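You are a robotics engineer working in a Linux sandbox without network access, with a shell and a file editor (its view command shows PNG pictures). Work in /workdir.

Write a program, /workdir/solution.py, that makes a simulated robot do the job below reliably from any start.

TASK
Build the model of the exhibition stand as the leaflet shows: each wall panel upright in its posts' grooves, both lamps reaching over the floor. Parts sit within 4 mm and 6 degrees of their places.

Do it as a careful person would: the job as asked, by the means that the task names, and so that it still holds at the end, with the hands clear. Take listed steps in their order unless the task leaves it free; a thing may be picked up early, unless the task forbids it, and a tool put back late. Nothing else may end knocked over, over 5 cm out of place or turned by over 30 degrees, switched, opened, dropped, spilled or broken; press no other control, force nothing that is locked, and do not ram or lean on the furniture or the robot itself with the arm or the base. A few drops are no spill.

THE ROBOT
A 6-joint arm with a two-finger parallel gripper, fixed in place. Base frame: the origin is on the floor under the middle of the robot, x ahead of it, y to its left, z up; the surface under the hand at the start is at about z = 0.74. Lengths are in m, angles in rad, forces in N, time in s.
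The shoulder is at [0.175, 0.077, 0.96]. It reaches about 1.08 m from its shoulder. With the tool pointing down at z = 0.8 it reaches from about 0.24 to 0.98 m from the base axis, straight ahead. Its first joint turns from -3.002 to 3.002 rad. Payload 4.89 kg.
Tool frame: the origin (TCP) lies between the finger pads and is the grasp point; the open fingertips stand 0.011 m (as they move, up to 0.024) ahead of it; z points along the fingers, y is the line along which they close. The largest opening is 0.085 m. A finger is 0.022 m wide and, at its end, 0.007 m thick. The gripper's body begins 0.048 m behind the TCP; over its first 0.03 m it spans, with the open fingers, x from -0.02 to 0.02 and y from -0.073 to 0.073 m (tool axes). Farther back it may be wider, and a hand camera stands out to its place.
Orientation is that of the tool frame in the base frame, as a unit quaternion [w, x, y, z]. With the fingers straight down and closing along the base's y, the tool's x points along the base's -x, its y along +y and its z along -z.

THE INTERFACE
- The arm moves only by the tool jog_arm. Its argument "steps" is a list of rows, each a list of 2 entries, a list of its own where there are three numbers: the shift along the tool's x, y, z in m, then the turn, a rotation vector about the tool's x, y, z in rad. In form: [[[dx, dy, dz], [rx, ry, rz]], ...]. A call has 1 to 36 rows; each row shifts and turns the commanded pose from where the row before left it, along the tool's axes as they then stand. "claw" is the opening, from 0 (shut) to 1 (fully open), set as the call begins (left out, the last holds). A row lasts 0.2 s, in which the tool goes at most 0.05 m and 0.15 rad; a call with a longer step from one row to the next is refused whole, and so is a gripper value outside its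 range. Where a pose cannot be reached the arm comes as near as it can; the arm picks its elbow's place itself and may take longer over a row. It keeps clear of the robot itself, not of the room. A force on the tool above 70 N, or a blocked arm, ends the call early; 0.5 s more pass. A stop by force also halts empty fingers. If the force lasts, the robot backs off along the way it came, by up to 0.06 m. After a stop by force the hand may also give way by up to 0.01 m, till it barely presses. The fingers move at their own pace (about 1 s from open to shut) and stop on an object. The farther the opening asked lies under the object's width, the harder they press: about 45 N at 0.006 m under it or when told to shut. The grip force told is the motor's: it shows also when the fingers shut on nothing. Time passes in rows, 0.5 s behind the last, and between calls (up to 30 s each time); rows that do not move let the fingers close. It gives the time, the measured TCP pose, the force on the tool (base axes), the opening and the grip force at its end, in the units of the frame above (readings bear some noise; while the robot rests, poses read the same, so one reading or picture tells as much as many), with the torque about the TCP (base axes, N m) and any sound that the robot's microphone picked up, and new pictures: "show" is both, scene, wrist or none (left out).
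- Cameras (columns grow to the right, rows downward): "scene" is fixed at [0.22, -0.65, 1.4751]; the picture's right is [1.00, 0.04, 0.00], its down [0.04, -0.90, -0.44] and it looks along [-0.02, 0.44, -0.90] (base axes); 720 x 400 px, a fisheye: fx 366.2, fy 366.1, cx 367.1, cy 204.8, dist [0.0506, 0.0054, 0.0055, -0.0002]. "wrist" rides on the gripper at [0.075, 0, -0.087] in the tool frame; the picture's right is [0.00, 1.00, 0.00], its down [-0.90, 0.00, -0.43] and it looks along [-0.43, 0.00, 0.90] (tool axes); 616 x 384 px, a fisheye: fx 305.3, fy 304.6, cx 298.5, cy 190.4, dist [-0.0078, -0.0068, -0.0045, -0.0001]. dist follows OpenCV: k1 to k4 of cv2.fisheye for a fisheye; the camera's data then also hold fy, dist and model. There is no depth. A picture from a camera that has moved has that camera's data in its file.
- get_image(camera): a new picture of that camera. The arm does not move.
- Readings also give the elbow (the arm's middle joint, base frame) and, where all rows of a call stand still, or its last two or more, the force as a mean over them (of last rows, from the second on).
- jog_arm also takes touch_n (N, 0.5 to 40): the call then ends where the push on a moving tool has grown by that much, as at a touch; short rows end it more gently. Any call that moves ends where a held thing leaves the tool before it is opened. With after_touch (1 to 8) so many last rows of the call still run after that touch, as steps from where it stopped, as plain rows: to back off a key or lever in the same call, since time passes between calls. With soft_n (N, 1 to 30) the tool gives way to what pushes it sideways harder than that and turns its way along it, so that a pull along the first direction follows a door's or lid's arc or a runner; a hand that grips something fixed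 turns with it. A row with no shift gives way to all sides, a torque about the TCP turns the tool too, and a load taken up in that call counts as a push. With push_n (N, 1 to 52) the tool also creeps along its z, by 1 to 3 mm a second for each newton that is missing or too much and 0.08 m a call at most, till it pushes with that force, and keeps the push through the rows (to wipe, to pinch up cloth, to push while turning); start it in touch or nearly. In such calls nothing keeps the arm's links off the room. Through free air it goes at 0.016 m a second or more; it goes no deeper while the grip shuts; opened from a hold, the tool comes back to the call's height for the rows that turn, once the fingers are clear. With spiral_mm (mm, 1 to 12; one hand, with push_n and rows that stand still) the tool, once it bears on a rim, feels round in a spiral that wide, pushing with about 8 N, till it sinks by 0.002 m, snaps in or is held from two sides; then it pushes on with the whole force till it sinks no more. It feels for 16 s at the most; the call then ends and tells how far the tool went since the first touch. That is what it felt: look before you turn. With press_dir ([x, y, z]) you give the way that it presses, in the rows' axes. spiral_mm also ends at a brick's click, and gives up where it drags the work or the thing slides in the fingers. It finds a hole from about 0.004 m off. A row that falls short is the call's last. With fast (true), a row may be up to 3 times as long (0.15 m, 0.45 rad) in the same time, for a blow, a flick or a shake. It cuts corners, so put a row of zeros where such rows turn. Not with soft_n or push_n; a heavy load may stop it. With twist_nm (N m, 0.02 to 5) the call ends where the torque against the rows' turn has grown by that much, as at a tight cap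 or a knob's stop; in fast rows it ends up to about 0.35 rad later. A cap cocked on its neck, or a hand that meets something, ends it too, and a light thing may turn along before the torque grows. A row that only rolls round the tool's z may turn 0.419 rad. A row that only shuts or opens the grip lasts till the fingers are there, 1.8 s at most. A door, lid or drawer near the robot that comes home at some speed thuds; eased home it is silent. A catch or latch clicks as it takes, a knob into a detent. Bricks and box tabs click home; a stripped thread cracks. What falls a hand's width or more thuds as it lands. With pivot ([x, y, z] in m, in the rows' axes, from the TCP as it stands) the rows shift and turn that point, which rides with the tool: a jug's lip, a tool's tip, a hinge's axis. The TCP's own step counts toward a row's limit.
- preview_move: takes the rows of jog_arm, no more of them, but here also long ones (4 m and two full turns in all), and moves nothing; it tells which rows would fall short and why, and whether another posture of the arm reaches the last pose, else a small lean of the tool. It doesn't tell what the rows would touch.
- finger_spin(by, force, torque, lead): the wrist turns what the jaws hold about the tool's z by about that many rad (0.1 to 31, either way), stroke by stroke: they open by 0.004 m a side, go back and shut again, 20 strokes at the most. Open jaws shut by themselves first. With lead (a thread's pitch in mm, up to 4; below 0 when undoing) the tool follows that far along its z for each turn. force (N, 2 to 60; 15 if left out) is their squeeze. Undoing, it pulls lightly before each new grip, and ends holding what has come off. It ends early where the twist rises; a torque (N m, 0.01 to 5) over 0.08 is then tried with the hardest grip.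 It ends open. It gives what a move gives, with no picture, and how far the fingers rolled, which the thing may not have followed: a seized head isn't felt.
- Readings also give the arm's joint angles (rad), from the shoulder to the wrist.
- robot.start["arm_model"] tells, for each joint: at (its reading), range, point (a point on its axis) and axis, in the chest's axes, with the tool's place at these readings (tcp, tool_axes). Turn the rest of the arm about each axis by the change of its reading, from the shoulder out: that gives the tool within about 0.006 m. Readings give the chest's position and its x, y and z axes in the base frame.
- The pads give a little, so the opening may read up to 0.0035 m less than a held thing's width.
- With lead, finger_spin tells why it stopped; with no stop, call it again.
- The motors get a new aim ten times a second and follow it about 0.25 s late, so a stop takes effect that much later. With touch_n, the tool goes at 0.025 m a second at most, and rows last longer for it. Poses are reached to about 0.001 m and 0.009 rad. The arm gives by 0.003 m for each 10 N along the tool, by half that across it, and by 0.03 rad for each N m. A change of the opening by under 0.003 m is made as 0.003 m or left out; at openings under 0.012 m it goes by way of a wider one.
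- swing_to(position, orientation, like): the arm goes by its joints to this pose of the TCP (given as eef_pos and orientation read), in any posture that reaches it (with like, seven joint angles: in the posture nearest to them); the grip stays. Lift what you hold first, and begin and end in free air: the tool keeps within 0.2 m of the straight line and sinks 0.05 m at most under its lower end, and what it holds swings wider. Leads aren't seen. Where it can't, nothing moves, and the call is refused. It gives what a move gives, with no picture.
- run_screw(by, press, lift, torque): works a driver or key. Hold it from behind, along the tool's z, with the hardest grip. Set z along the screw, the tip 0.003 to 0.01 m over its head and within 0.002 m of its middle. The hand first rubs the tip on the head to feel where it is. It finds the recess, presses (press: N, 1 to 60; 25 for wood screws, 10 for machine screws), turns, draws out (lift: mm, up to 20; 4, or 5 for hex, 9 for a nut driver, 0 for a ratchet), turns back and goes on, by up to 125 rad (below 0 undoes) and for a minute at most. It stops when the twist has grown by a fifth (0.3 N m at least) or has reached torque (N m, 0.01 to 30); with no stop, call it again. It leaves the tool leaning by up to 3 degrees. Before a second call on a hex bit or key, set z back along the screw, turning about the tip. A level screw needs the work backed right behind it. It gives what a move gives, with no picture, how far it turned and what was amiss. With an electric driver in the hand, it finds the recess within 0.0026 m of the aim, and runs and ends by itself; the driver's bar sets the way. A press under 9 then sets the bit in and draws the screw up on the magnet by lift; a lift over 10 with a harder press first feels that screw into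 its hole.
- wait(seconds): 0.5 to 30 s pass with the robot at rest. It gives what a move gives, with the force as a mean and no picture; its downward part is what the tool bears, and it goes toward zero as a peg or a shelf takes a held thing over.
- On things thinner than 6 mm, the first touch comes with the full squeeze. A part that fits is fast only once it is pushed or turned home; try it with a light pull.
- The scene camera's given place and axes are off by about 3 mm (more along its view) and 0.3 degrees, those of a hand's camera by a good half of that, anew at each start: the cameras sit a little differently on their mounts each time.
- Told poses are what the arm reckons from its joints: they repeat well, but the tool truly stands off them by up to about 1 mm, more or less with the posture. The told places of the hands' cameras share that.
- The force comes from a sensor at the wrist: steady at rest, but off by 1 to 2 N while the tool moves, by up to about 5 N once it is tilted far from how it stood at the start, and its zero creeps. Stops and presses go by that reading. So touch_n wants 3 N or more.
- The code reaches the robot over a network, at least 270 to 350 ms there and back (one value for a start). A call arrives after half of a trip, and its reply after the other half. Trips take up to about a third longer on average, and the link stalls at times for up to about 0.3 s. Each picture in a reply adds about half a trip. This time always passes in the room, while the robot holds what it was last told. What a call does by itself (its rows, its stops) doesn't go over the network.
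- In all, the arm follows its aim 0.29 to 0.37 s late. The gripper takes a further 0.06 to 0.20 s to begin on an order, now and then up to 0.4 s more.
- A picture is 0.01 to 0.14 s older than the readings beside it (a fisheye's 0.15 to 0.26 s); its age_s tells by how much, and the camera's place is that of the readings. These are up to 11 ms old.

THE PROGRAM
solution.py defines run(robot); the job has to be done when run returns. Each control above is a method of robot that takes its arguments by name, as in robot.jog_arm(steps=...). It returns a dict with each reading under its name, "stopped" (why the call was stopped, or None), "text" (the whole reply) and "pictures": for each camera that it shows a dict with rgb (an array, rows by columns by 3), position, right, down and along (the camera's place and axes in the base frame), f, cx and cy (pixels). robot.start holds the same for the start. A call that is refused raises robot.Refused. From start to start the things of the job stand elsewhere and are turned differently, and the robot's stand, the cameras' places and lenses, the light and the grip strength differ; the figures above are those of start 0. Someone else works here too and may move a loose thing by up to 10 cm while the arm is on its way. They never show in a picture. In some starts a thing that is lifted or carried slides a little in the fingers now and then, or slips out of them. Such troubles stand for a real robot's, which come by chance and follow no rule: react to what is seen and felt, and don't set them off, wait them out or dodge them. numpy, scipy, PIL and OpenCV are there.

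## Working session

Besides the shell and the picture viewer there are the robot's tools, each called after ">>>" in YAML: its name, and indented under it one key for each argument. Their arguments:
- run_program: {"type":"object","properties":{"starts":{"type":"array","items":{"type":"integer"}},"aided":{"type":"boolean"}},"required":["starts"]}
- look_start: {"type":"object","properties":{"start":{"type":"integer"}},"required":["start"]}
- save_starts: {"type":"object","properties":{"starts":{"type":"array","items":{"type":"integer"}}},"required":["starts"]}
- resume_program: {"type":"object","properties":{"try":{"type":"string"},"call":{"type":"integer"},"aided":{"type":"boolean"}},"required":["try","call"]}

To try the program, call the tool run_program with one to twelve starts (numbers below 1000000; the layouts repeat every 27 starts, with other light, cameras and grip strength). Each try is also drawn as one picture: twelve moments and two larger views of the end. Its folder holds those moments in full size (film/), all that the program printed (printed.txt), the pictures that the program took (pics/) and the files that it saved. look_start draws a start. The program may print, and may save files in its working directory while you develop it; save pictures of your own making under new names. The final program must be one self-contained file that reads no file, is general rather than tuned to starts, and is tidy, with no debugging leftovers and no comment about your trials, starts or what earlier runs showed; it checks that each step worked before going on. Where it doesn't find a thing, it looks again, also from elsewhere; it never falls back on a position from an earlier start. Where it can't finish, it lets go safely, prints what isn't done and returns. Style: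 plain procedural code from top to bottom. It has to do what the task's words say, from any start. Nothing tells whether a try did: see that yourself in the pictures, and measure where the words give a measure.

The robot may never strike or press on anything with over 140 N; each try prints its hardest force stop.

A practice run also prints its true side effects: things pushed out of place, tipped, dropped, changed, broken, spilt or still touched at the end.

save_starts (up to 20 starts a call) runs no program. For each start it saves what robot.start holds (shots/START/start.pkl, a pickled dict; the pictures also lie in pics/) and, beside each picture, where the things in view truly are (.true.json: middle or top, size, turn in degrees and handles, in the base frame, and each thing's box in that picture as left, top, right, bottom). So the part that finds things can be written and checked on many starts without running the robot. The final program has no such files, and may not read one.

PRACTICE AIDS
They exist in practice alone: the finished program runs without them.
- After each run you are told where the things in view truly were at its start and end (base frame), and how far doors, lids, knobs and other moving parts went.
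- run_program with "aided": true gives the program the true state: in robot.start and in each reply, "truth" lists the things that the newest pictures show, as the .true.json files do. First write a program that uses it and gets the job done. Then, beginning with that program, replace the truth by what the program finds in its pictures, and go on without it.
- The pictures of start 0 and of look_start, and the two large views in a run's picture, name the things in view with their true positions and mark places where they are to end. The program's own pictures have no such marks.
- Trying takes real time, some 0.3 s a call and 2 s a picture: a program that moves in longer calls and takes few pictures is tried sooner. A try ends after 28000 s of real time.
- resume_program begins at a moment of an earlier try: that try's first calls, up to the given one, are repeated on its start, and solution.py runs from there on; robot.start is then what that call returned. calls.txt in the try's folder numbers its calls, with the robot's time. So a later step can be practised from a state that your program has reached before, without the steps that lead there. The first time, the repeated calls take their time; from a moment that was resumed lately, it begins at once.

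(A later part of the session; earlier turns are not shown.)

View /tmp/a.png

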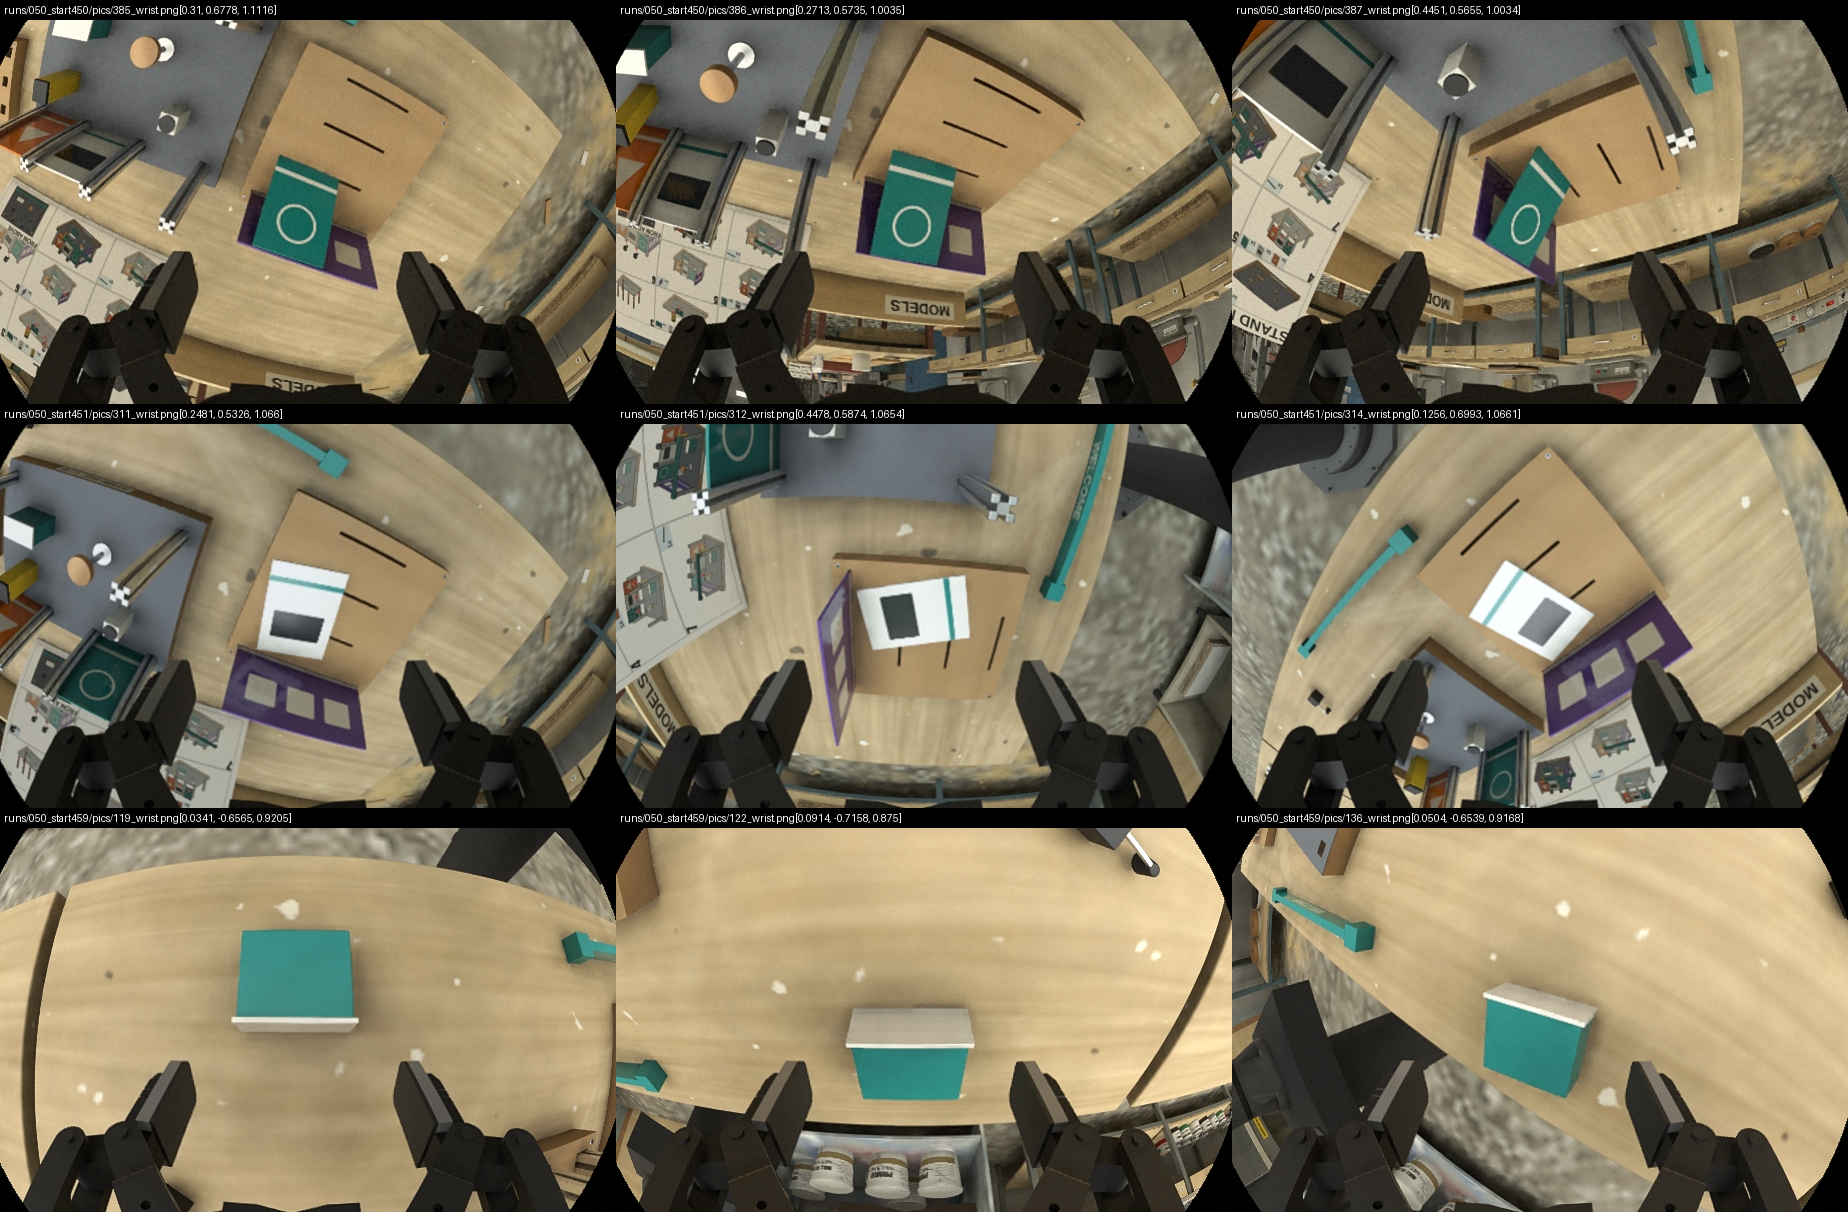

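View /workdir/runs/050_start459/film.png

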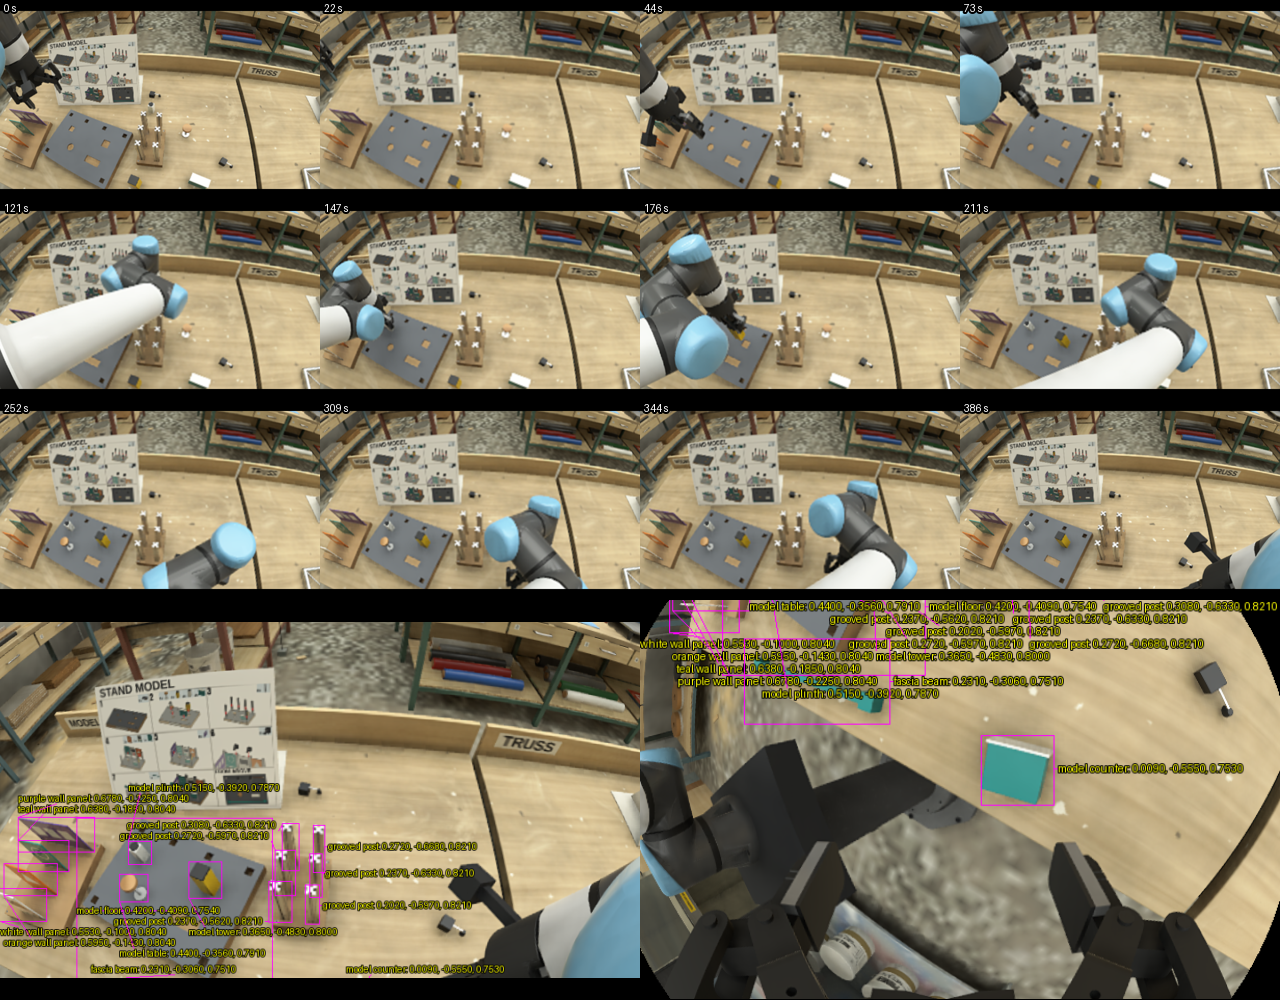

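```bash
cd /workdir; ls; ls dev; cmp solution.py dev/final_050.py && echo same; wc -l dev/src/*
```

```text
dev
pics
runs
shots
solution.py
start0
base.py
build.py
cache
cache_bak_024
cal0.npy
cam.py
cmp_.py
cols.pkl
dbg.py
dims.py
drops.py
e1.py
e2.py
e3.py
e4.py
e_.py
ed.py
final_045.py
final_050.py
fit0.py
kin.py
lamps.py
lay.py
lg.py
lint.py
m.png
m1.png
m2.png
mc.py
mc2.py
mc3.py
o0.txt
o1.txt
o2.txt
src
src_bak_019
src_bak_022
src_bak_024
src_bak_025
src_bak_027
src_bak_034
src_bak_036
src_bak_038
src_bak_042
src_bak_044
src_bak_045
src_bak_050
t1.py
t10.py
t100.py
t101.py
t102.py
t103.py
t104.py
t105.py
t106.py
t107.py
t108.py
t109.py
t11.py
t110.py
t111.py
t12.py
t120.py
t121.py
t13.py
t130.py
t131.py
t132.py
t133.py
t134.py
t135.py
t136.py
t137.py
t14.py
t15.py
t16.py
t17.py
t18.py
t19.py
t2.py
t20.py
t21.py
t22.py
t23.py
t24.py
t25.py
t26.py
t3.py
t30.py
t31.py
t32.py
t33.py
t34.py
t35.py
t36.py
t37.py
t38.py
t39.py
t4.py
t40.py
t41.py
t42.py
t43.py
t44.py
t45.py
t5.py
t50.py
t51.py
t52.py
t53.py
t54.py
t55.py
t56.py
t57.py
t58.py
t59.py
t6.py
t60.py
t61.py
t62.py
t63.py
t64.py
t65.py
t66.py
t67.py
t68.py
t69.py
t7.py
t70.py
t71.py
t72.py
t73.py
t8.py
t80.py
t81.py
t82.py
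t83.py
t84.py
t85.py
t86.py
t87.py
t88.py
t89.py
t9.py
t90.py
t91.py
t92.py
t93.py
t94.py
t95.py
t96.py
t97.py
t98.py
t99.py
wd.py
x_cal.py
x_drop.py
x_e1.py
x_e2.py
x_log.py
x_pull.py
x_q.py
x_q2.py
x_res.py
x_res2.py
x_run1.py
x_survey.py
x_t.py
same
   155 dev/src/10_geometry.py
   151 dev/src/20_parts.py
    37 dev/src/30_camera.py
    97 dev/src/40_fit.py
   171 dev/src/45_search.py
    28 dev/src/47_calibrate.py
   144 dev/src/50_arm.py
   103 dev/src/60_moves.py
    65 dev/src/65_world.py
   110 dev/src/70_routes.py
    70 dev/src/72_fallen.py
   273 dev/src/75_survey.py
   190 dev/src/80_grasps.py
   346 dev/src/85_handle.py
   150 dev/src/87_ahead.py
    83 dev/src/90_run.py
  2173 total
```

```bash
cd /workdir/dev; cat src/70_routes* src/80_grasps*
```

```text
# ---------------------------------------------------------------- ways through the room

def room(job, poses, boxes, obstacles, farthest=0.05):
    """The clearance at each of the tool's poses; below 0 also where it is out of reach."""
    joints, reach = joints_for(job.arm, poses)
    return np.where(reach > 0, clearance(job.arm, joints, boxes, obstacles, farthest), -1.0)


def joint_span(first, second):
    """About how far the hand goes between two sets of joint angles."""
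    return np.linalg.norm((second - first) * (0.8, 0.8, 0.5, 0.35, 0.35, 0.15), axis=-1)


def lifts(job, T, boxes, obstacles):
    """T and poses straight above it to which the way is free."""
    column = [moved(T, Z * height) for height in np.arange(0, 0.255, 0.01)]
    joints, reach = joints_for(job.arm, column)
    free = clearance(job.arm, joints, boxes, obstacles)
    top = np.logical_and.accumulate(((free >= min(free[0] - MM, 4 * MM)) & (reach > 0))[1:]).sum()
    return [column[k] for k in (0, 4, 8, 13, 19) if k < top] + [column[top]]


def clear_test(job, ends, boxes, obstacles, margin):
    """A test for joint moves: they keep the margin, or gain it on leaving an end that has less."""
    at_ends = clearance(job.arm, ends, boxes, obstacles)

    def is_clear(first, second):
        joints = np.linspace(first, second, int(joint_span(first, second) / 0.01) + 2)
        wanted = np.min([free - MM + 0.08 * joint_span(end, joints) for end, free in zip(ends, at_ends)], axis=0)
        return (clearance(job.arm, joints, boxes, obstacles) >= np.clip(wanted, 2.5 * MM, margin)).all()

    return is_clear


def detour(job, ends, is_clear):
    """Grows trees of clear joint moves from both ends till they meet; gives the corners between, or None."""
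    chance = np.random.default_rng(0)
    trees = [[[ends[0]]], [[ends[1]]]]
    for k in range(300):
        grown, other = trees[k % 2], trees[1 - k % 2]
        wish = ends[0] + np.clip(chance.uniform(-0.5, 1.5), 0, 1) * (ends[1] - ends[0])
        wish = wish + chance.normal((0, -0.25, 0.15, 0, 0, 0), (0.15, 0.2, 0.3, 0.35, 0.2, 0.4))
        path = min(grown, key=lambda path: joint_span(path[-1], wish))
        new = path[-1] + (wish - path[-1]) * min(chance.uniform(0.04, 0.3) / joint_span(path[-1], wish), 1)
        joints, reach = joints_for(job.arm, arm_frames(job.arm, new)[3])
        if reach[0] > 0 and np.allclose(joints[0], new, atol=0.01) and is_clear(path[-1], new):
            grown.append(path + [new])
            meeting = min(other, key=lambda path: joint_span(path[-1], new))
            if is_clear(new, meeting[-1]):
                corners = (path + [new] + meeting[::-1])[::1 - 2 * (k % 2)]
                for j in range(len(corners) - 2, 0, -1):
                    if is_clear(corners[j - 1], corners[j + 1]):
                        del corners[j]
                return list(arm_frames(job.arm, corners)[3][1:-1])
    return None


def route(job, A, B, boxes, obstacles):
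    """The corners of a clear way: straight up from A, by the joints, and straight down to B.  Or None."""
    def cost(pair):
        lowest = [min((T @ frame)[2, 3] - np.abs((T @ frame)[2, :3]) @ half for frame, half in boxes) for T in pair]
        too_low = np.maximum(job.level + 0.205 - np.array(lowest), 0).sum()
        return pair[0][2, 3] + pair[1][2, 3] + too_low * min(30 * apart(A, B)[0], 4)

    if joints_for(job.arm, B)[1][0] <= 0:
        return None
    ups, downs = lifts(job, A, boxes, obstacles), lifts(job, B, boxes, obstacles)
    for up, down in sorted(itertools.product(ups, downs), key=cost):
        ends = joints_for(job.arm, [up, down])[0]
        if clear_test(job, ends, boxes, obstacles, 20 * MM)(*ends):
            return [A, up, down, B]
    ends = joints_for(job.arm, [ups[-1], downs[-1]])[0]
    for margin in (20 * MM, 8 * MM):
        corners = detour(job, ends, clear_test(job, ends, boxes, obstacles, margin))
        if corners is not None:
            return [A, ups[-1], *corners, downs[-1], B]
    return None


def way_to(job, goal, opening=None):
    """The rows of a clear way from here to the goal, with a rest at each corner.  An empty hand may back out first."""
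    if job.held:
        boxes = laden_boxes(job.width, job.held.kind, job.hold)
    else:
        boxes = hand_boxes(job.width) + hand_boxes(opening or job.width)[3:]
    rows, corners = [], route(job, job.aim, goal, boxes, obstacles_but(job, job.held))
    if corners is None and not job.held:
        rows = [backed_off(job.aim, 0.045)] * 3
        corners = route(job, rows[0], goal, boxes, obstacles_but(job))
    if corners is None:
        raise Trouble("there is no clear way")
    for k, (A, B) in enumerate(zip(corners, corners[1:])):
        if max(apart(A, B)) > 1e-6:
            upright = k in (0, len(corners) - 2)
            rows += (line(A, B, 0.03) if upright else arc(job.arm, A, B, 0.04 if len(corners) == 4 else 0.025))
            rows += [B] * 2
    return rows[:-2]


def robot_allows(job, poses):
    """Whether the robot's own body leaves room for the arm on the way through these poses."""
    stations = [job.aim] + poses
    steps = [inverse(A) @ B for A, B in zip(stations, stations[1:])]
    rows = [[step[:3, 3].tolist(), turn_vector(step).tolist()] for step in steps]
    try:
        return "robot's body" not in job.robot.preview_move(steps=rows)["text"]
    except job.robot.Refused:
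        return True


# ---------------------------------------------------------------- choosing a grasp

HARD = 5
BACK_OFF = 0.05
HOVER = 0.009
CAMERA_PLACE = (0.075, 0, -0.087)
TILTS = (0, 5, 10, 15, 20, 25, 30, 37, 45, 52, 60, -5, -10, -15, -22, -30, -45)


def is_upright(T):
    return T[2, 2] > 0.98


def points_all_over(kind):
    """The x and z of the points at which to take a fallen part, each with its widths there."""
    how, (length, _, height) = PARTS[kind], SHAPES[kind]["high"] / MM
    if kind == "table":
        return [(0, 54, how.widths), (0, 4, (28.2, 28.2)), (0, 29, (7.7, 7.7))]
    points = list(dict.fromkeys(grip[:2] for grip in how.grips))
    xs = np.linspace(11 - length, length - 11, 5 if length > 50 else 3) if length > 30 else [0]
    zs = np.linspace(height - 9, 9, 3 if kind in PANELS else int(height / 15))
    return [(x, z, how.widths) for x, z in points + [(x, z) for z in zs for x in xs if kind not in ("lamp", "beam")]]


def pinches_of(kind, fallen):
    """Poses of the fingertips on a part, each with its width there, how far they bite and how awkward it is.
    A fallen part is taken from all round; a low one also by its top and underside."""
    how = PARTS[kind]
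    headings, tilts, grips = max(how.turns, 4), TILTS, [(x, z, bite, how.widths) for x, z, bite in how.grips]
    if fallen:
        tilts = range(-180, 180, 15)
        grips = [(x, z, bite, widths) for bite in (9, 5, 2) for x, z, widths in points_all_over(kind)]
    for k, tilt, (rank, (x, z, bite, widths)) in itertools.product(range(headings), tilts, enumerate(grips)):
        if widths[k % 2] and not (k % 2 and x):
            tips = seat(x, 0, z) @ upright_tool((0, 0, 0), 2 * np.pi * k / headings, tilt * DEG) @ pose(Z * bite * MM)
            penalty = (tilt / 25 if tilt >= 0 else 0.5 - tilt / 15) + rank * min(0.25, 4 / len(grips))
            yield tips, widths[k % 2] * MM, bite, penalty
    if fallen and kind in LOOSE:
        height = SHAPES[kind]["high"][2]
        for x, roll, tilt in itertools.product((0, -60, 60) if kind == "beam" else [0], (90, -90), tilts):
            across = pose((x * MM, 0, height / 2)) @ turn(X * roll * DEG)
            yield across @ upright_tool((0, 0, 0), 0, tilt * DEG) @ pose(Z * MM), height, 6, abs(x) / 100


def fouls(kind, tool, width):
    """Whether a part that is held so would be touched by anything but the pads."""
    frames, halves = map(np.array, zip(*(hand_boxes if kind == "lamp" else body_boxes)(width + 8 * MM)))
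    points = carry(inverse(tool), SHAPES[kind]["edges"][:, 0])
    return (gaps(tool @ frames, halves, outline_boxes(kind, np.eye(4))).min() < (1.5 if kind == "lamp" else 4) * MM
            or any(((low < points) & (points < high)).all(1).any() for low, high in finger_limits(width + MM)))


@functools.lru_cache(maxsize=None)
def grasps_of(kind, fallen):
    """Ways to hold a part, as tool poses in the part's frame, the handiest first.  Any for a fallen one is hard.
    Jaws that come askew turn a small part square as they shut, or else span it by its corners."""
    found = []
    for tips, width, bite, penalty in pinches_of(kind, fallen):
        tool = tips @ pose(-Z * fingertip_ahead(width))
        if fouls(kind, tool, width):
            continue
        aside, _, ahead = carry(inverse(tool), -Z * 0.02) - CAMERA_PLACE
        blind = (abs(carry(tool, CAMERA_PLACE)[0]) < PARTS[kind].end) + 2 * (aside > 0.15 * ahead)
        penalty += 2.5 * blind + (width > 0.06) + 3 * (bite < 6)
        penalty = HARD + penalty / 2 if fallen else penalty
        for gap, skew, extra in ((9, 0, 0), (4, 0, 0.8), (4, 20, 4), (4, -20, 4)):
            span = width * (1 + abs(skew) / 72)
            if skew == 0 or (kind in ("tower", "plinth", "lamp") and bite > 6 and not fallen):
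                found.append(SimpleNamespace(tool=tool, taking=turn(Z * skew * DEG) @ tool, width=width, span=span,
                                             opening=min(span + 2 * gap * MM, FULL_OPENING), penalty=penalty + extra))
    return sorted(found, key=lambda grasp: grasp.penalty)


def strain(job, poses, boxes, obstacles):
    """Nothing where the poses leave room and reach to spare, and infinite where they leave none."""
    joints, reach = joints_for(job.arm, poses)
    gap = clearance(job.arm, joints, boxes, obstacles).min() if reach.min() > 0 else -1
    if gap < 1.5 * MM or np.ptp(joints[:, 5]) > 1:
        return np.inf
    return 3 * max(1 - gap / (7 * MM), 0) + np.interp(reach.min(), (0, 0.01, 0.04), (3.5, 1.5, 0))


def backed_off(tool, distance=BACK_OFF):
    return tool @ pose(-Z * distance)


def rack_round(job, T):
    """The rack in which a part with this pose stands, or None."""
    for rack in (thing for thing in job.things if thing.kind in SLOTS and is_upright(T)):
        if inside(SHAPES[rack.kind]["solids"], carry(inverse(rack.pose), [T[:3, 3]])):
            return rack
    return None


def depth_in_rack(job, T):
    rack = rack_round(job, T)
    return job.level + SHAPES[rack.kind]["high"][2] - T[2, 3] if rack else 0


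def way_out(job, part):
    """The shift that takes a part out of its seat or rack, or off the bench."""
    over_floor = (np.abs(carry(inverse(job.floor.pose), part.pose[:3, 3])) < SHAPES["floor"]["high"])[:2].all()
    depth = PARTS[part.kind].depth if over_floor else depth_in_rack(job, part.pose)
    return part.pose[:3, 2] * (depth + 0.01) if is_upright(part.pose) else Z * 0.02


def hand_strain(job, grasp, tool, shift, obstacles):
    """The strain of coming to this tool pose with the hand open, and of leaving by the shift with it shut."""
    if tool[2, 2] > 0.1:
        return np.inf
    coming = [backed_off(tool, d) for d in np.linspace(0, BACK_OFF, 4)]
    leaving = [moved(tool, shift * share) for share in np.linspace(0, 1, 4)]
    first = strain(job, leaving, hand_boxes(grasp.width), obstacles)
    return first if first == np.inf else max(first, strain(job, coming, hand_boxes(grasp.opening), obstacles))


def with_room(job, grasps, poses, obstacles):
    """A quick sifting: the grasps that leave room for the arm and the hand at any of a part's poses."""
    tools, widths = np.array([grasp.tool for grasp in grasps]), np.array([grasp.width for grasp in grasps])
    free = np.zeros(len(grasps), bool)
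    for T, width in itertools.product(poses, set(widths)):
        tried = ~free & (widths == width) & (tools[:, :3, 2] @ T[2, :3] <= 0.1)
        for nearby in obstacles[:1], obstacles:
            if tried.any():
                tried[tried] = room(job, T @ tools[tried], hand_boxes(width), nearby, 2 * MM) > MM
        free |= tried
    return list(itertools.compress(grasps, free))


def grasps_for(job, parts, goals, obstacles):
    """The usual grasps if one of the parts is upright; if all have fallen, those from all round that have room."""
    kind = parts[0].kind
    usual = grasps_of(kind, False) if any(is_upright(part.pose) for part in parts) else []
    if not all(part.dropped or not is_upright(part.pose) for part in parts):
        return usual
    further = with_room(job, grasps_of(kind, True), [part.pose for part in parts], obstacles)
    if goals:
        further = with_room(job, further, goals, obstacles)
    return sorted(usual + further, key=lambda grasp: grasp.penalty)


def can_take(job, part, obstacles):
    """The grasps with which the hand gets at a part and away with it."""
    shift = way_out(job, part)
    return (grasp for grasp in grasps_for(job, [part], [], obstacles)
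            if hand_strain(job, grasp, part.pose @ grasp.taking, shift, obstacles) < np.inf)


def ranked_plans(job, parts, goal, depth):
    """Plans to bring one of the parts to the goal, which lies so deep, from the easiest on.
    A grasp that is askew serves only to stand a part on the bench."""
    kind, waiting = parts[0].kind, []
    count = PARTS[kind].turns
    spins = [turn(Z * 2 * np.pi * k / count) for k in range(count)]
    around = {part: (obstacles_but(job, part), way_out(job, part)) for part in parts}
    at_goal, strains = obstacles_but(job, *parts), {}
    grasps = grasps_for(job, parts, [goal @ spin for spin in spins], at_goal)
    for grasp in (grasp for grasp in grasps if depth == 0 or grasp.span == grasp.width):
        while waiting and waiting[0].cost <= grasp.penalty + 0.3:
            yield waiting.pop(0)
        for part, (obstacles, shift) in around.items():
            taking = hand_strain(job, grasp, part.pose @ grasp.taking, shift, obstacles)
            taking += 2 * sum(np.less(apart(part.pose @ grasp.taking, T), (0.04, 0.3)).all() for T in job.bad_grasps)
            for spin in spins if taking < np.inf else []:
                tool = goal @ spin @ grasp.tool
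                key = (tool.round(5) + 0.0).tobytes(), grasp.opening
                if key not in strains:
                    strains[key] = hand_strain(job, grasp, tool, Z * (depth + HOVER), at_goal)
                rolls = joints_for(job.arm, [part.pose @ grasp.taking, tool])[0][:, 5]
                cost = grasp.penalty + taking + strains[key] + 0.1 * np.abs(rolls).sum()
                if cost < np.inf:
                    waiting.append(SimpleNamespace(part=part, grasp=grasp, spin=spin, cost=cost))
        waiting.sort(key=lambda plan: plan.cost)
    yield from waiting


def choose_plan(job, parts, goal, depth):
    """The easiest plan for which there is a clear way, or None."""
    for plan in itertools.islice(ranked_plans(job, parts, goal, depth), 25):
        part, grasp = plan.part, plan.grasp
        target = part.pose @ grasp.taking
        over = moved(goal @ plan.spin @ grasp.tool, Z * (depth + HOVER))
        boxes = laden_boxes(grasp.width, part.kind, inverse(grasp.tool))
        if (route(job, job.aim, backed_off(target), hand_boxes(grasp.opening), obstacles_but(job))
                and route(job, moved(target, way_out(job, part)), over, boxes, obstacles_but(job, part))
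                and robot_allows(job, arc(job.arm, job.aim, backed_off(target), 0.15) + [target])):
            return plan
    return None
```

```bash
cd /workdir/dev; cat src/85_handle*
```

```text
# ---------------------------------------------------------------- taking a part

def claw_for(opening):
    return float(np.clip(opening / FULL_OPENING, 0, 1))


def feel(job, goal, force, step, **options):
    """Goes straight to the goal and stops at a touch.  Tells whether it arrived."""
    return jog(job, line(job.aim, goal, step), touch_n=force, **options)


def approach(job, part, grasp):
    """Brings the open fingers before the part and makes sure that it is still there.
    One picture tells little of a post's distance, so that is left as its rack gives it."""
    for least in (SURE, 0.35):
        view = snap(job, way_to(job, backed_off(part.pose @ grasp.taking), grasp.opening), claw=claw_for(grasp.opening))
        agreement, T = confirm(job, part, [view])
        if part.kind == "post" and rack_round(job, part.pose):
            T = moved(part.pose, job.tool[:3, 1] * ((T - part.pose)[:3, 3] @ job.tool[:3, 1]))
        if agreement > least:
            part.pose = T
            return
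        was, middle = part.pose, middle_of(SHAPES[part.kind])
        find_again(job, part)
        if np.abs(carry(was, middle) - carry(part.pose, middle)).max() > 3 * MM:
            break
        part.pose = was
    raise Trouble(f"the {part.kind} was not where it had been")


def take(job, plan):
    """Grasps the plan's part and lifts it out."""
    part, grasp = plan.part, plan.grasp
    approach(job, part, grasp)
    target = part.pose @ grasp.taking
    job.bad_grasps.append(target)
    if joints_for(job.arm, target)[1][0] <= 0:
        raise Trouble(f"the {part.kind} stands farther off than it seemed")
    glide(job, line(job.aim, backed_off(target, BACK_OFF - 0.005)))
    part.doubtful = True
    if not feel(job, target, 5, 4 * MM):
        glide(job, line(job.aim, backed_off(target), 0.01))
        raise Trouble(f"the fingers met something on their way to the {part.kind}")
    settle_aim(job)
    jog(job, [job.aim], claw=0)
    play = min(6 * MM if part.kind == "counter" else 2.5 * MM, grasp.width / 2)
    if not grasp.width - play < job.width < grasp.span + play:
        jog(job, [job.aim], claw=claw_for(grasp.opening))
        glide(job, line(job.aim, backed_off(target), 0.01))
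        raise Trouble(f"the fingers did not get the {part.kind}")
    offset = inverse(target) @ job.tool
    job.held, job.grasp, part.doubtful = part, grasp, False
    tool = grasp.taking if job.width > (grasp.width + grasp.span) / 2 else grasp.tool
    job.hold = job.first_hold = inverse(tool @ pose(offset[:3, 3] * (1, 0, 1)) @ turn(turn_vector(offset) * Y))
    glide(job, line(job.aim, moved(job.aim, way_out(job, part)), 0.008))


# ---------------------------------------------------------------- measuring a held part and its seat

def likely_slides(view, form, T, pinch, others, swing, farthest):
    """Poses that a held shape may have come to by sliding, mostly downwards, and turning between the pads.
    Each has its merit: how many of the shape's edges it lays on edges of the picture."""
    points, leverage, _, _ = edge_offsets(view, visible_edges(view, form, T, others), T, 1)
    telling = 1 - (unit(leverage) @ pinch[:3, 1]) ** 2
    chosen = np.argsort(-telling * np.random.default_rng(0).uniform(0.5, 1, len(points)))[:60]
    across = unit(project(view, points[chosen] + 1e-5 * unit(leverage[chosen])) - project(view, points[chosen]))
    down, angles = unit(-pinch[2, :3] * (1, 0, 1)), np.arange(-12, 12.1, 0.4)
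    turned = np.array([carry(turn(Y * angle * DEG) @ inverse(pinch), points[chosen]) for angle in angles])
    found = []
    for band in np.arange(-4.8, farthest, 2.4):
        drop, side = np.transpose(list(itertools.product(band + np.array([-0.8, 0, 0.8]), np.arange(-4.8, 4.9, 0.8))))
        shifts = (np.outer(drop, down) + np.outer(side, np.cross(Y, down))) * MM
        pixels = project(view, carry(pinch, turned[:, None] + shifts[:, None]))
        slope = sum(sample(image, pixels) * across[:, k, None] for k, image in enumerate(slopes(view)))
        merit = np.minimum(np.linalg.norm(slope, axis=-1) / 10, 1) @ unit(telling[chosen] + 0.1) ** 2
        merit -= 0.01 / swing * abs(angles[:, None]) + 0.04 * abs(side)
        merit -= np.interp(drop, (-6, 0, 4, 40), (0.2, 0, 0.085, 0.14))
        j, k = np.unravel_index(merit.argmax(), merit.shape)
        found.append((merit[j, k], twisted(pinch, np.r_[shifts[k], Y * angles[j] * DEG]) @ T))
    return sorted(found, key=lambda pair: -pair[0])[:6]


def measure_hold(job, view, former, farthest):
    """Measures how the held part sits between the fingers, if it may have slid so many mm from a former hold.
    Long parts swing there more readily than others; one that is held by a thin rim may also tip across the jaws."""
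    form, pinch = SHAPES[job.held.kind], job.tool @ pose(Z * (fingertip_ahead(job.width) - 0.008))
    others, swing = scenery(job, job.held), 0.7 if PARTS[job.held.kind].end else 0.25
    T = fit([view], form, job.tool @ former, (0.3, 0.6, 0.3, 0.2, 0.1, 0.2), others, pinch)[0]
    fits = [(merit, *fit([view], form, slid, (1, 0.3, 1, 0.1, swing, 0.1), others, pinch, (2.5, 1.5, 1.5)))
            for merit, slid in likely_slides(view, form, T, pinch, others, swing, farthest)]
    _, T, agreement, _ = max(fits, key=lambda found: found[0] + found[2] / 2)
    tipped, better, _ = fit([view], form, T, (1, 0.5, 1, 3, 3, 0.1), others, pinch, (8, 6, 4, 2.5, 1.5))
    job.hold = inverse(job.tool) @ (tipped if better > agreement + 0.15 else T)
    return agreement


def measure_hold_afresh(job, view):
    """Measures the hold as if the part had been taken beside the point that was meant, and keeps the best."""
    found = []
    for aside in (0, -7, 7):
        agreement = measure_hold(job, view, job.first_hold @ pose(X * aside * MM), 45)
        found.append((agreement - 0.05 * (aside != 0), job.hold))
    job.hold = job.first_hold = best_of(found)[1]


def lengthwise_slide(job, view):
    """How far the held beam has slid along its length, or 0 if its measured hold explains the picture as well.
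    Where neither of its ends shows, this is the middle of the stretch that is possible."""
    def merit(hold):
        _, agreement, count = fit([view], SHAPES["beam"], job.tool @ hold, (2, 0.6, 1, 0.2, 0.5, 0.2),
                                  scenery(job, job.held), job.tool, (6, 3, 1.5))
        return agreement * count

    slides = np.arange(-0.1, 0.101, 0.004)
    merits = np.array([merit(job.first_hold @ pose(X * slide)) for slide in slides])
    return 0 if merit(job.hold) >= 0.85 * merits.max() else slides[merits >= 0.9 * merits.max()].mean()


def measure_floor(job, view, place):
    """Sets the floor's pose right for the neighbourhood of a seat; False if the picture does not bear it out."""
    set_floor(job, job.floor.pose)
    fits = [fit([view], SHAPES["floor"], job.floor.pose, (2, 2, 1, 0.1, 0.1, 0.5), scenery(job, job.floor),
                pose((job.floor.pose @ place)[:3, 3]), reaches) for reaches in ((2.5, 1.5, 1.5), (8, 4, 2.5, 1.5))]
    floor, agreement, _ = max(fits, key=lambda found: found[1])
    if agreement > 0.5:
        job.floor.pose = floor
        settle_parts(job)
    return agreement > 0.5


def measure_seat(job, view, kind, place):
    """Where a seat lies in this picture, going by the tops of the posts that are to bear the part."""
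    goal, top = job.floor.pose @ place, SHAPES["post"]["high"] * Z
    shifts = []
    for post in job.things:
        if post.kind == "post" and post.seat is not None and place[2, 3] > (FLOOR_TOP - 1) * MM:
            along, across, _ = np.abs((inverse(place) @ post.seat)[:3, 3])
            if along < SHAPES[kind]["high"][0] + 8 * MM and across < 8 * MM:
                T = fit([view], SHAPES["post"], post.pose, (0.6, 0.6, 0.3, 0.2, 0.2, 1), scenery(job, post),
                        post.pose @ pose(top), (2.5, 1.5))[0]
                shifts.append(carry(T, top) - carry(post.pose, top))
    return moved(goal, np.mean(shifts or [Z], axis=0) * (1, 1, 0))


def measure_slot(job, view, goal):
    """Where the rack's slot lies in this picture, if the goal is in one."""
    rack = rack_round(job, goal)
    if not rack:
        return goal
    within = inverse(rack.pose) @ goal
    x, y = min(SLOTS[rack.kind], key=lambda at: np.linalg.norm(within[:2, 3] / MM - at))
    T = fit([view], SHAPES[rack.kind], rack.pose, (2, 2, 0.5, 0.1, 0.1, 0.5), scenery(job, rack), pose(goal[:3, 3]))[0]
    return T @ seat(x, y, 4, 90 * round(yaw_of(within) / DEG / 90))


# ---------------------------------------------------------------- putting a part in

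def steer(job, wanted):
    """Brings the held part's underside to the wanted pose.  The arm moves by whole millimetres and
    half degrees, so a slight lean has to make up the fractions."""
    leans = list(itertools.product((0, -1, 1), (0, -1, 1), [0])) if PARTS[job.held.kind].end == 0 else [(0, 0, 0)]
    glide(job, line(job.aim, wanted @ inverse(job.hold), 0.008))
    expected = job.tool
    for _ in range(3):
        part = job.tool @ job.hold
        twist = turn_vector(wanted @ inverse(part)) / (0.5 * DEG)
        options = []
        for lean in leans:
            step = turned_about(job.tool[:3, 3], (twist.round() + lean) * 0.5 * DEG)
            miss = (wanted - step @ part)[:3, 3] / MM
            options.append((np.linalg.norm((miss - miss.round())[:2]) + 0.06 * np.abs(lean).sum(),
                            moved(step, miss.round() * MM)))
        left, step = min(options, key=lambda pair: pair[0])
        if np.linalg.norm((wanted - part)[:2, 3]) / MM < max(left + 0.15, 0.3) and abs(twist[2]) < 0.7:
            break
        aim = step @ between(expected, job.tool, 0.5) @ inverse(expected) @ job.aim
        expected = step @ job.tool
        jog(job, [aim])


def height_over(job, goal):
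    """How far the held part's underside lies over the goal, at its lowest and at its highest."""
    corners = SHAPES[job.held.kind]["corners"]
    wanted = carry(goal, corners)[:, 2]
    heights = (carry(job.tool @ job.hold, corners)[:, 2] - wanted)[wanted < wanted.min() + 2 * MM]
    return heights.min(), heights.max()


def lowest_seat(kind):
    """How far under its goal a part may still be seated.  One that sits on posts can also pass beside them."""
    return -6 * MM if kind in ("lamp", "beam") else -20 * MM


def poke(job, goal, depth):
    """Lowers the held part straight down; True if it comes to sit at the goal.  A panel that catches on
    a post turns between the fingers before that can be felt, so its entry is checked in a picture."""
    def lower_to(height, force, step):
        return feel(job, moved(job.aim, Z * (height - height_over(job, goal)[1])), force, step)

    if depth > 0.015 and not lower_to(depth - 4 * MM, 4, MM):
        return False
    if job.held.kind in PANELS:
        measure_hold(job, snap(job), job.hold, 3)
        if height_over(job, goal)[1] > depth - 2 * MM:
            return False
    if depth > 0.015:
        lower_to(4 * MM, 7, 3 * MM)
    if lower_to(lowest_seat(job.held.kind), 5 if depth < 0.008 else 8, MM):
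        return False
    if job.held.kind == "post" and 2.5 * MM < height_over(job, goal)[1] < depth - 4 * MM:
        lower_to(-6 * MM, 18, MM)
    return np.mean(height_over(job, goal)) < np.clip(depth / 4, 2.5 * MM, 5 * MM)


def comes_free(job, rise, unloaded):
    """Draws the held part up bit by bit; False as soon as it sticks."""
    for T in line(job.aim, moved(job.aim, Z * rise), 2 * MM):
        jog(job, [T])
        if job.reply["contact_force"][2] < unloaded - 4.5:
            return False
    return True


def try_to_seat(job, goal, depth, attempt):
    """One try at the goal, aimed a little differently each time.  After a miss the part is lifted clear again,
    unless it has wedged in its seat: then it is pushed on, and slides home once it is let go."""
    dither = np.r_[job.chance.normal(0, min(0.12 * attempt, 0.7) * MM, 2), 0]
    if not feel(job, moved(goal, Z * (depth + HOVER)) @ inverse(job.hold), 5, 4 * MM):
        glide(job, [moved(job.aim, Z * HOVER)])
        return False
    steer(job, moved(goal, Z * (depth + 3 * MM) + dither))
    start, unloaded = job.aim[2, 3], job.reply["contact_force"][2]
    if poke(job, goal, depth):
        return True
    entered = lowest_seat(job.held.kind) + 2 * MM < height_over(job, goal)[1] < depth - 4 * MM
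    if entered and not (depth > 0.015 and comes_free(job, start - job.aim[2, 3], unloaded)):
        feel(job, moved(job.aim, -Z * (height_over(job, goal)[1] + 6 * MM)), 25, MM)
        return True
    rise = max(start - job.aim[2, 3], depth - height_over(job, goal)[0]) + HOVER + 0.02 * PARTS[job.held.kind].end
    glide(job, line(job.aim, moved(job.aim, Z * rise), 0.008))
    return False


def sighting_pose(job, goal, depth):
    """A tool pose just over the goal, and if there is room, so far aside that the part leaves it in view."""
    over = moved(goal, Z * depth) @ inverse(job.hold)
    boxes, obstacles = laden_boxes(job.width, job.held.kind, job.hold), obstacles_but(job, job.held)
    aside = job.chance.choice((-1, 1)) * job.chance.uniform(0.015, 0.02) * (depth > 0.008)
    for side, height in ((aside, 0.02), (-aside, 0.02), (aside, HOVER), (-aside, HOVER), (0, 0.02), (0, HOVER)):
        T = moved(over, Z * height + side * over[:3, 1])
        if room(job, [T, moved(over, Z * height)], boxes, obstacles).min() > 4 * MM:
            break
    return T


def hover(job, goal, depth):
    """Brings the held part close over the goal, measures its hold there and gives the picture.
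    A part that has slid hangs lower, so the last of the way is felt."""
    sight = sighting_pose(job, goal, depth)
    if apart(job.aim, sight)[0] > 0.05:
        above = lifts(job, sight, laden_boxes(job.width, job.held.kind, job.hold), obstacles_but(job, job.held))
        glide(job, way_to(job, above[min(1, len(above) - 1)]))
    view = snap(job, [] if feel(job, sight, 5, 4 * MM) else [moved(job.aim, Z * 0.012)])
    measure_hold(job, view, job.first_hold, 45)
    slide = lengthwise_slide(job, view) if job.held.kind == "beam" else 0
    if abs(slide) > 3 * MM:
        job.hold = job.first_hold = job.first_hold @ pose(X * slide)
        raise Trouble("the beam has slid along between the fingers")
    return view


def put_in(job, place):
    """Carries the held part to its seat and works it in."""
    kind, depth = job.held.kind, PARTS[job.held.kind].depth
    for attempt in range(14):
        view = hover(job, job.floor.pose @ place, depth)
        if kind in PANELS and attempt % 4 == 3:
            measure_hold_afresh(job, view)
        if not measure_floor(job, view, place):
            find_again(job, job.floor)
        elif try_to_seat(job, measure_seat(job, view, kind, place), depth, attempt):
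            return
    raise Trouble(f"the {kind} does not go in")


def let_go(job):
    """Opens the fingers a little and draws them off the part; gives a picture of it."""
    job.held.doubtful, job.held = True, None
    jog(job, [job.aim], claw=claw_for(job.grasp.opening))
    return snap(job, line(job.aim, backed_off(job.aim), 0.01))


def set_down(job, goal):
    """Stands the held part on the bench, or back in its rack, and lets go."""
    part, depth = job.held, depth_in_rack(job, goal)
    for attempt in range(20 if depth else 2):
        if try_to_seat(job, measure_slot(job, hover(job, goal, depth), goal), depth, attempt):
            break
    else:
        feel(job, moved(job.aim, -Z * 0.05), 4, 2 * MM)
    part.pose, part.seat = goal, None
    agreement, T = confirm(job, part, [let_go(job)])
    if agreement > SURE:
        part.pose, part.doubtful = T, False


def build_in(job, plan, place):
    """Takes a part, puts it on its seat and checks it.  It stays doubtful unless the picture shows it there;
    the beam always does, for the picture shows only one of its ends."""
    part = plan.part
    take(job, plan)
    put_in(job, place @ plan.spin)
    job.bad_grasps.pop()
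    part.seat = place @ plan.spin
    settle_parts(job)
    view = let_go(job)
    measure_floor(job, view, part.seat)
    agreement, T = confirm(job, part, [view])
    part.doubtful = agreement < SURE or not sits_at(part, T) or part.kind == "beam"


def place_of_return(job, part):
    """Where the held part came from; but a panel that stood upright will stand again only in its slot."""
    if part.kind not in PANELS or not is_upright(part.pose) or rack_round(job, part.pose):
        return part.pose
    slots = [part.home, part.home @ turn(Z * np.pi)]
    free = room(job, [T @ inverse(job.hold) for T in slots], hand_boxes(job.width), obstacles_but(job, part))
    return slots[free.argmax()]


def free_hand(job):
    """After a failed step: a part that is still held is put back.
    One that has slipped out is looked for first under the hand: where it came from, on a seat or on the bench."""
    part, here = job.held, job.tool @ job.hold
    if has_hold(job):
        set_down(job, place_of_return(job, part))
        return
    if np.linalg.norm((here - part.pose)[:2, 3]) > 5 * MM:
        part.pose = flat_pose(*here[:2, 3], job.level, yaw_of(here))
    for kind, place in open_tasks(job):
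        if kind == part.kind and np.linalg.norm((job.floor.pose @ place - here)[:2, 3]) < 5 * MM:
            part.seat = place
    settle_parts(job)
    part.doubtful, part.dropped, job.held = True, True, None
```

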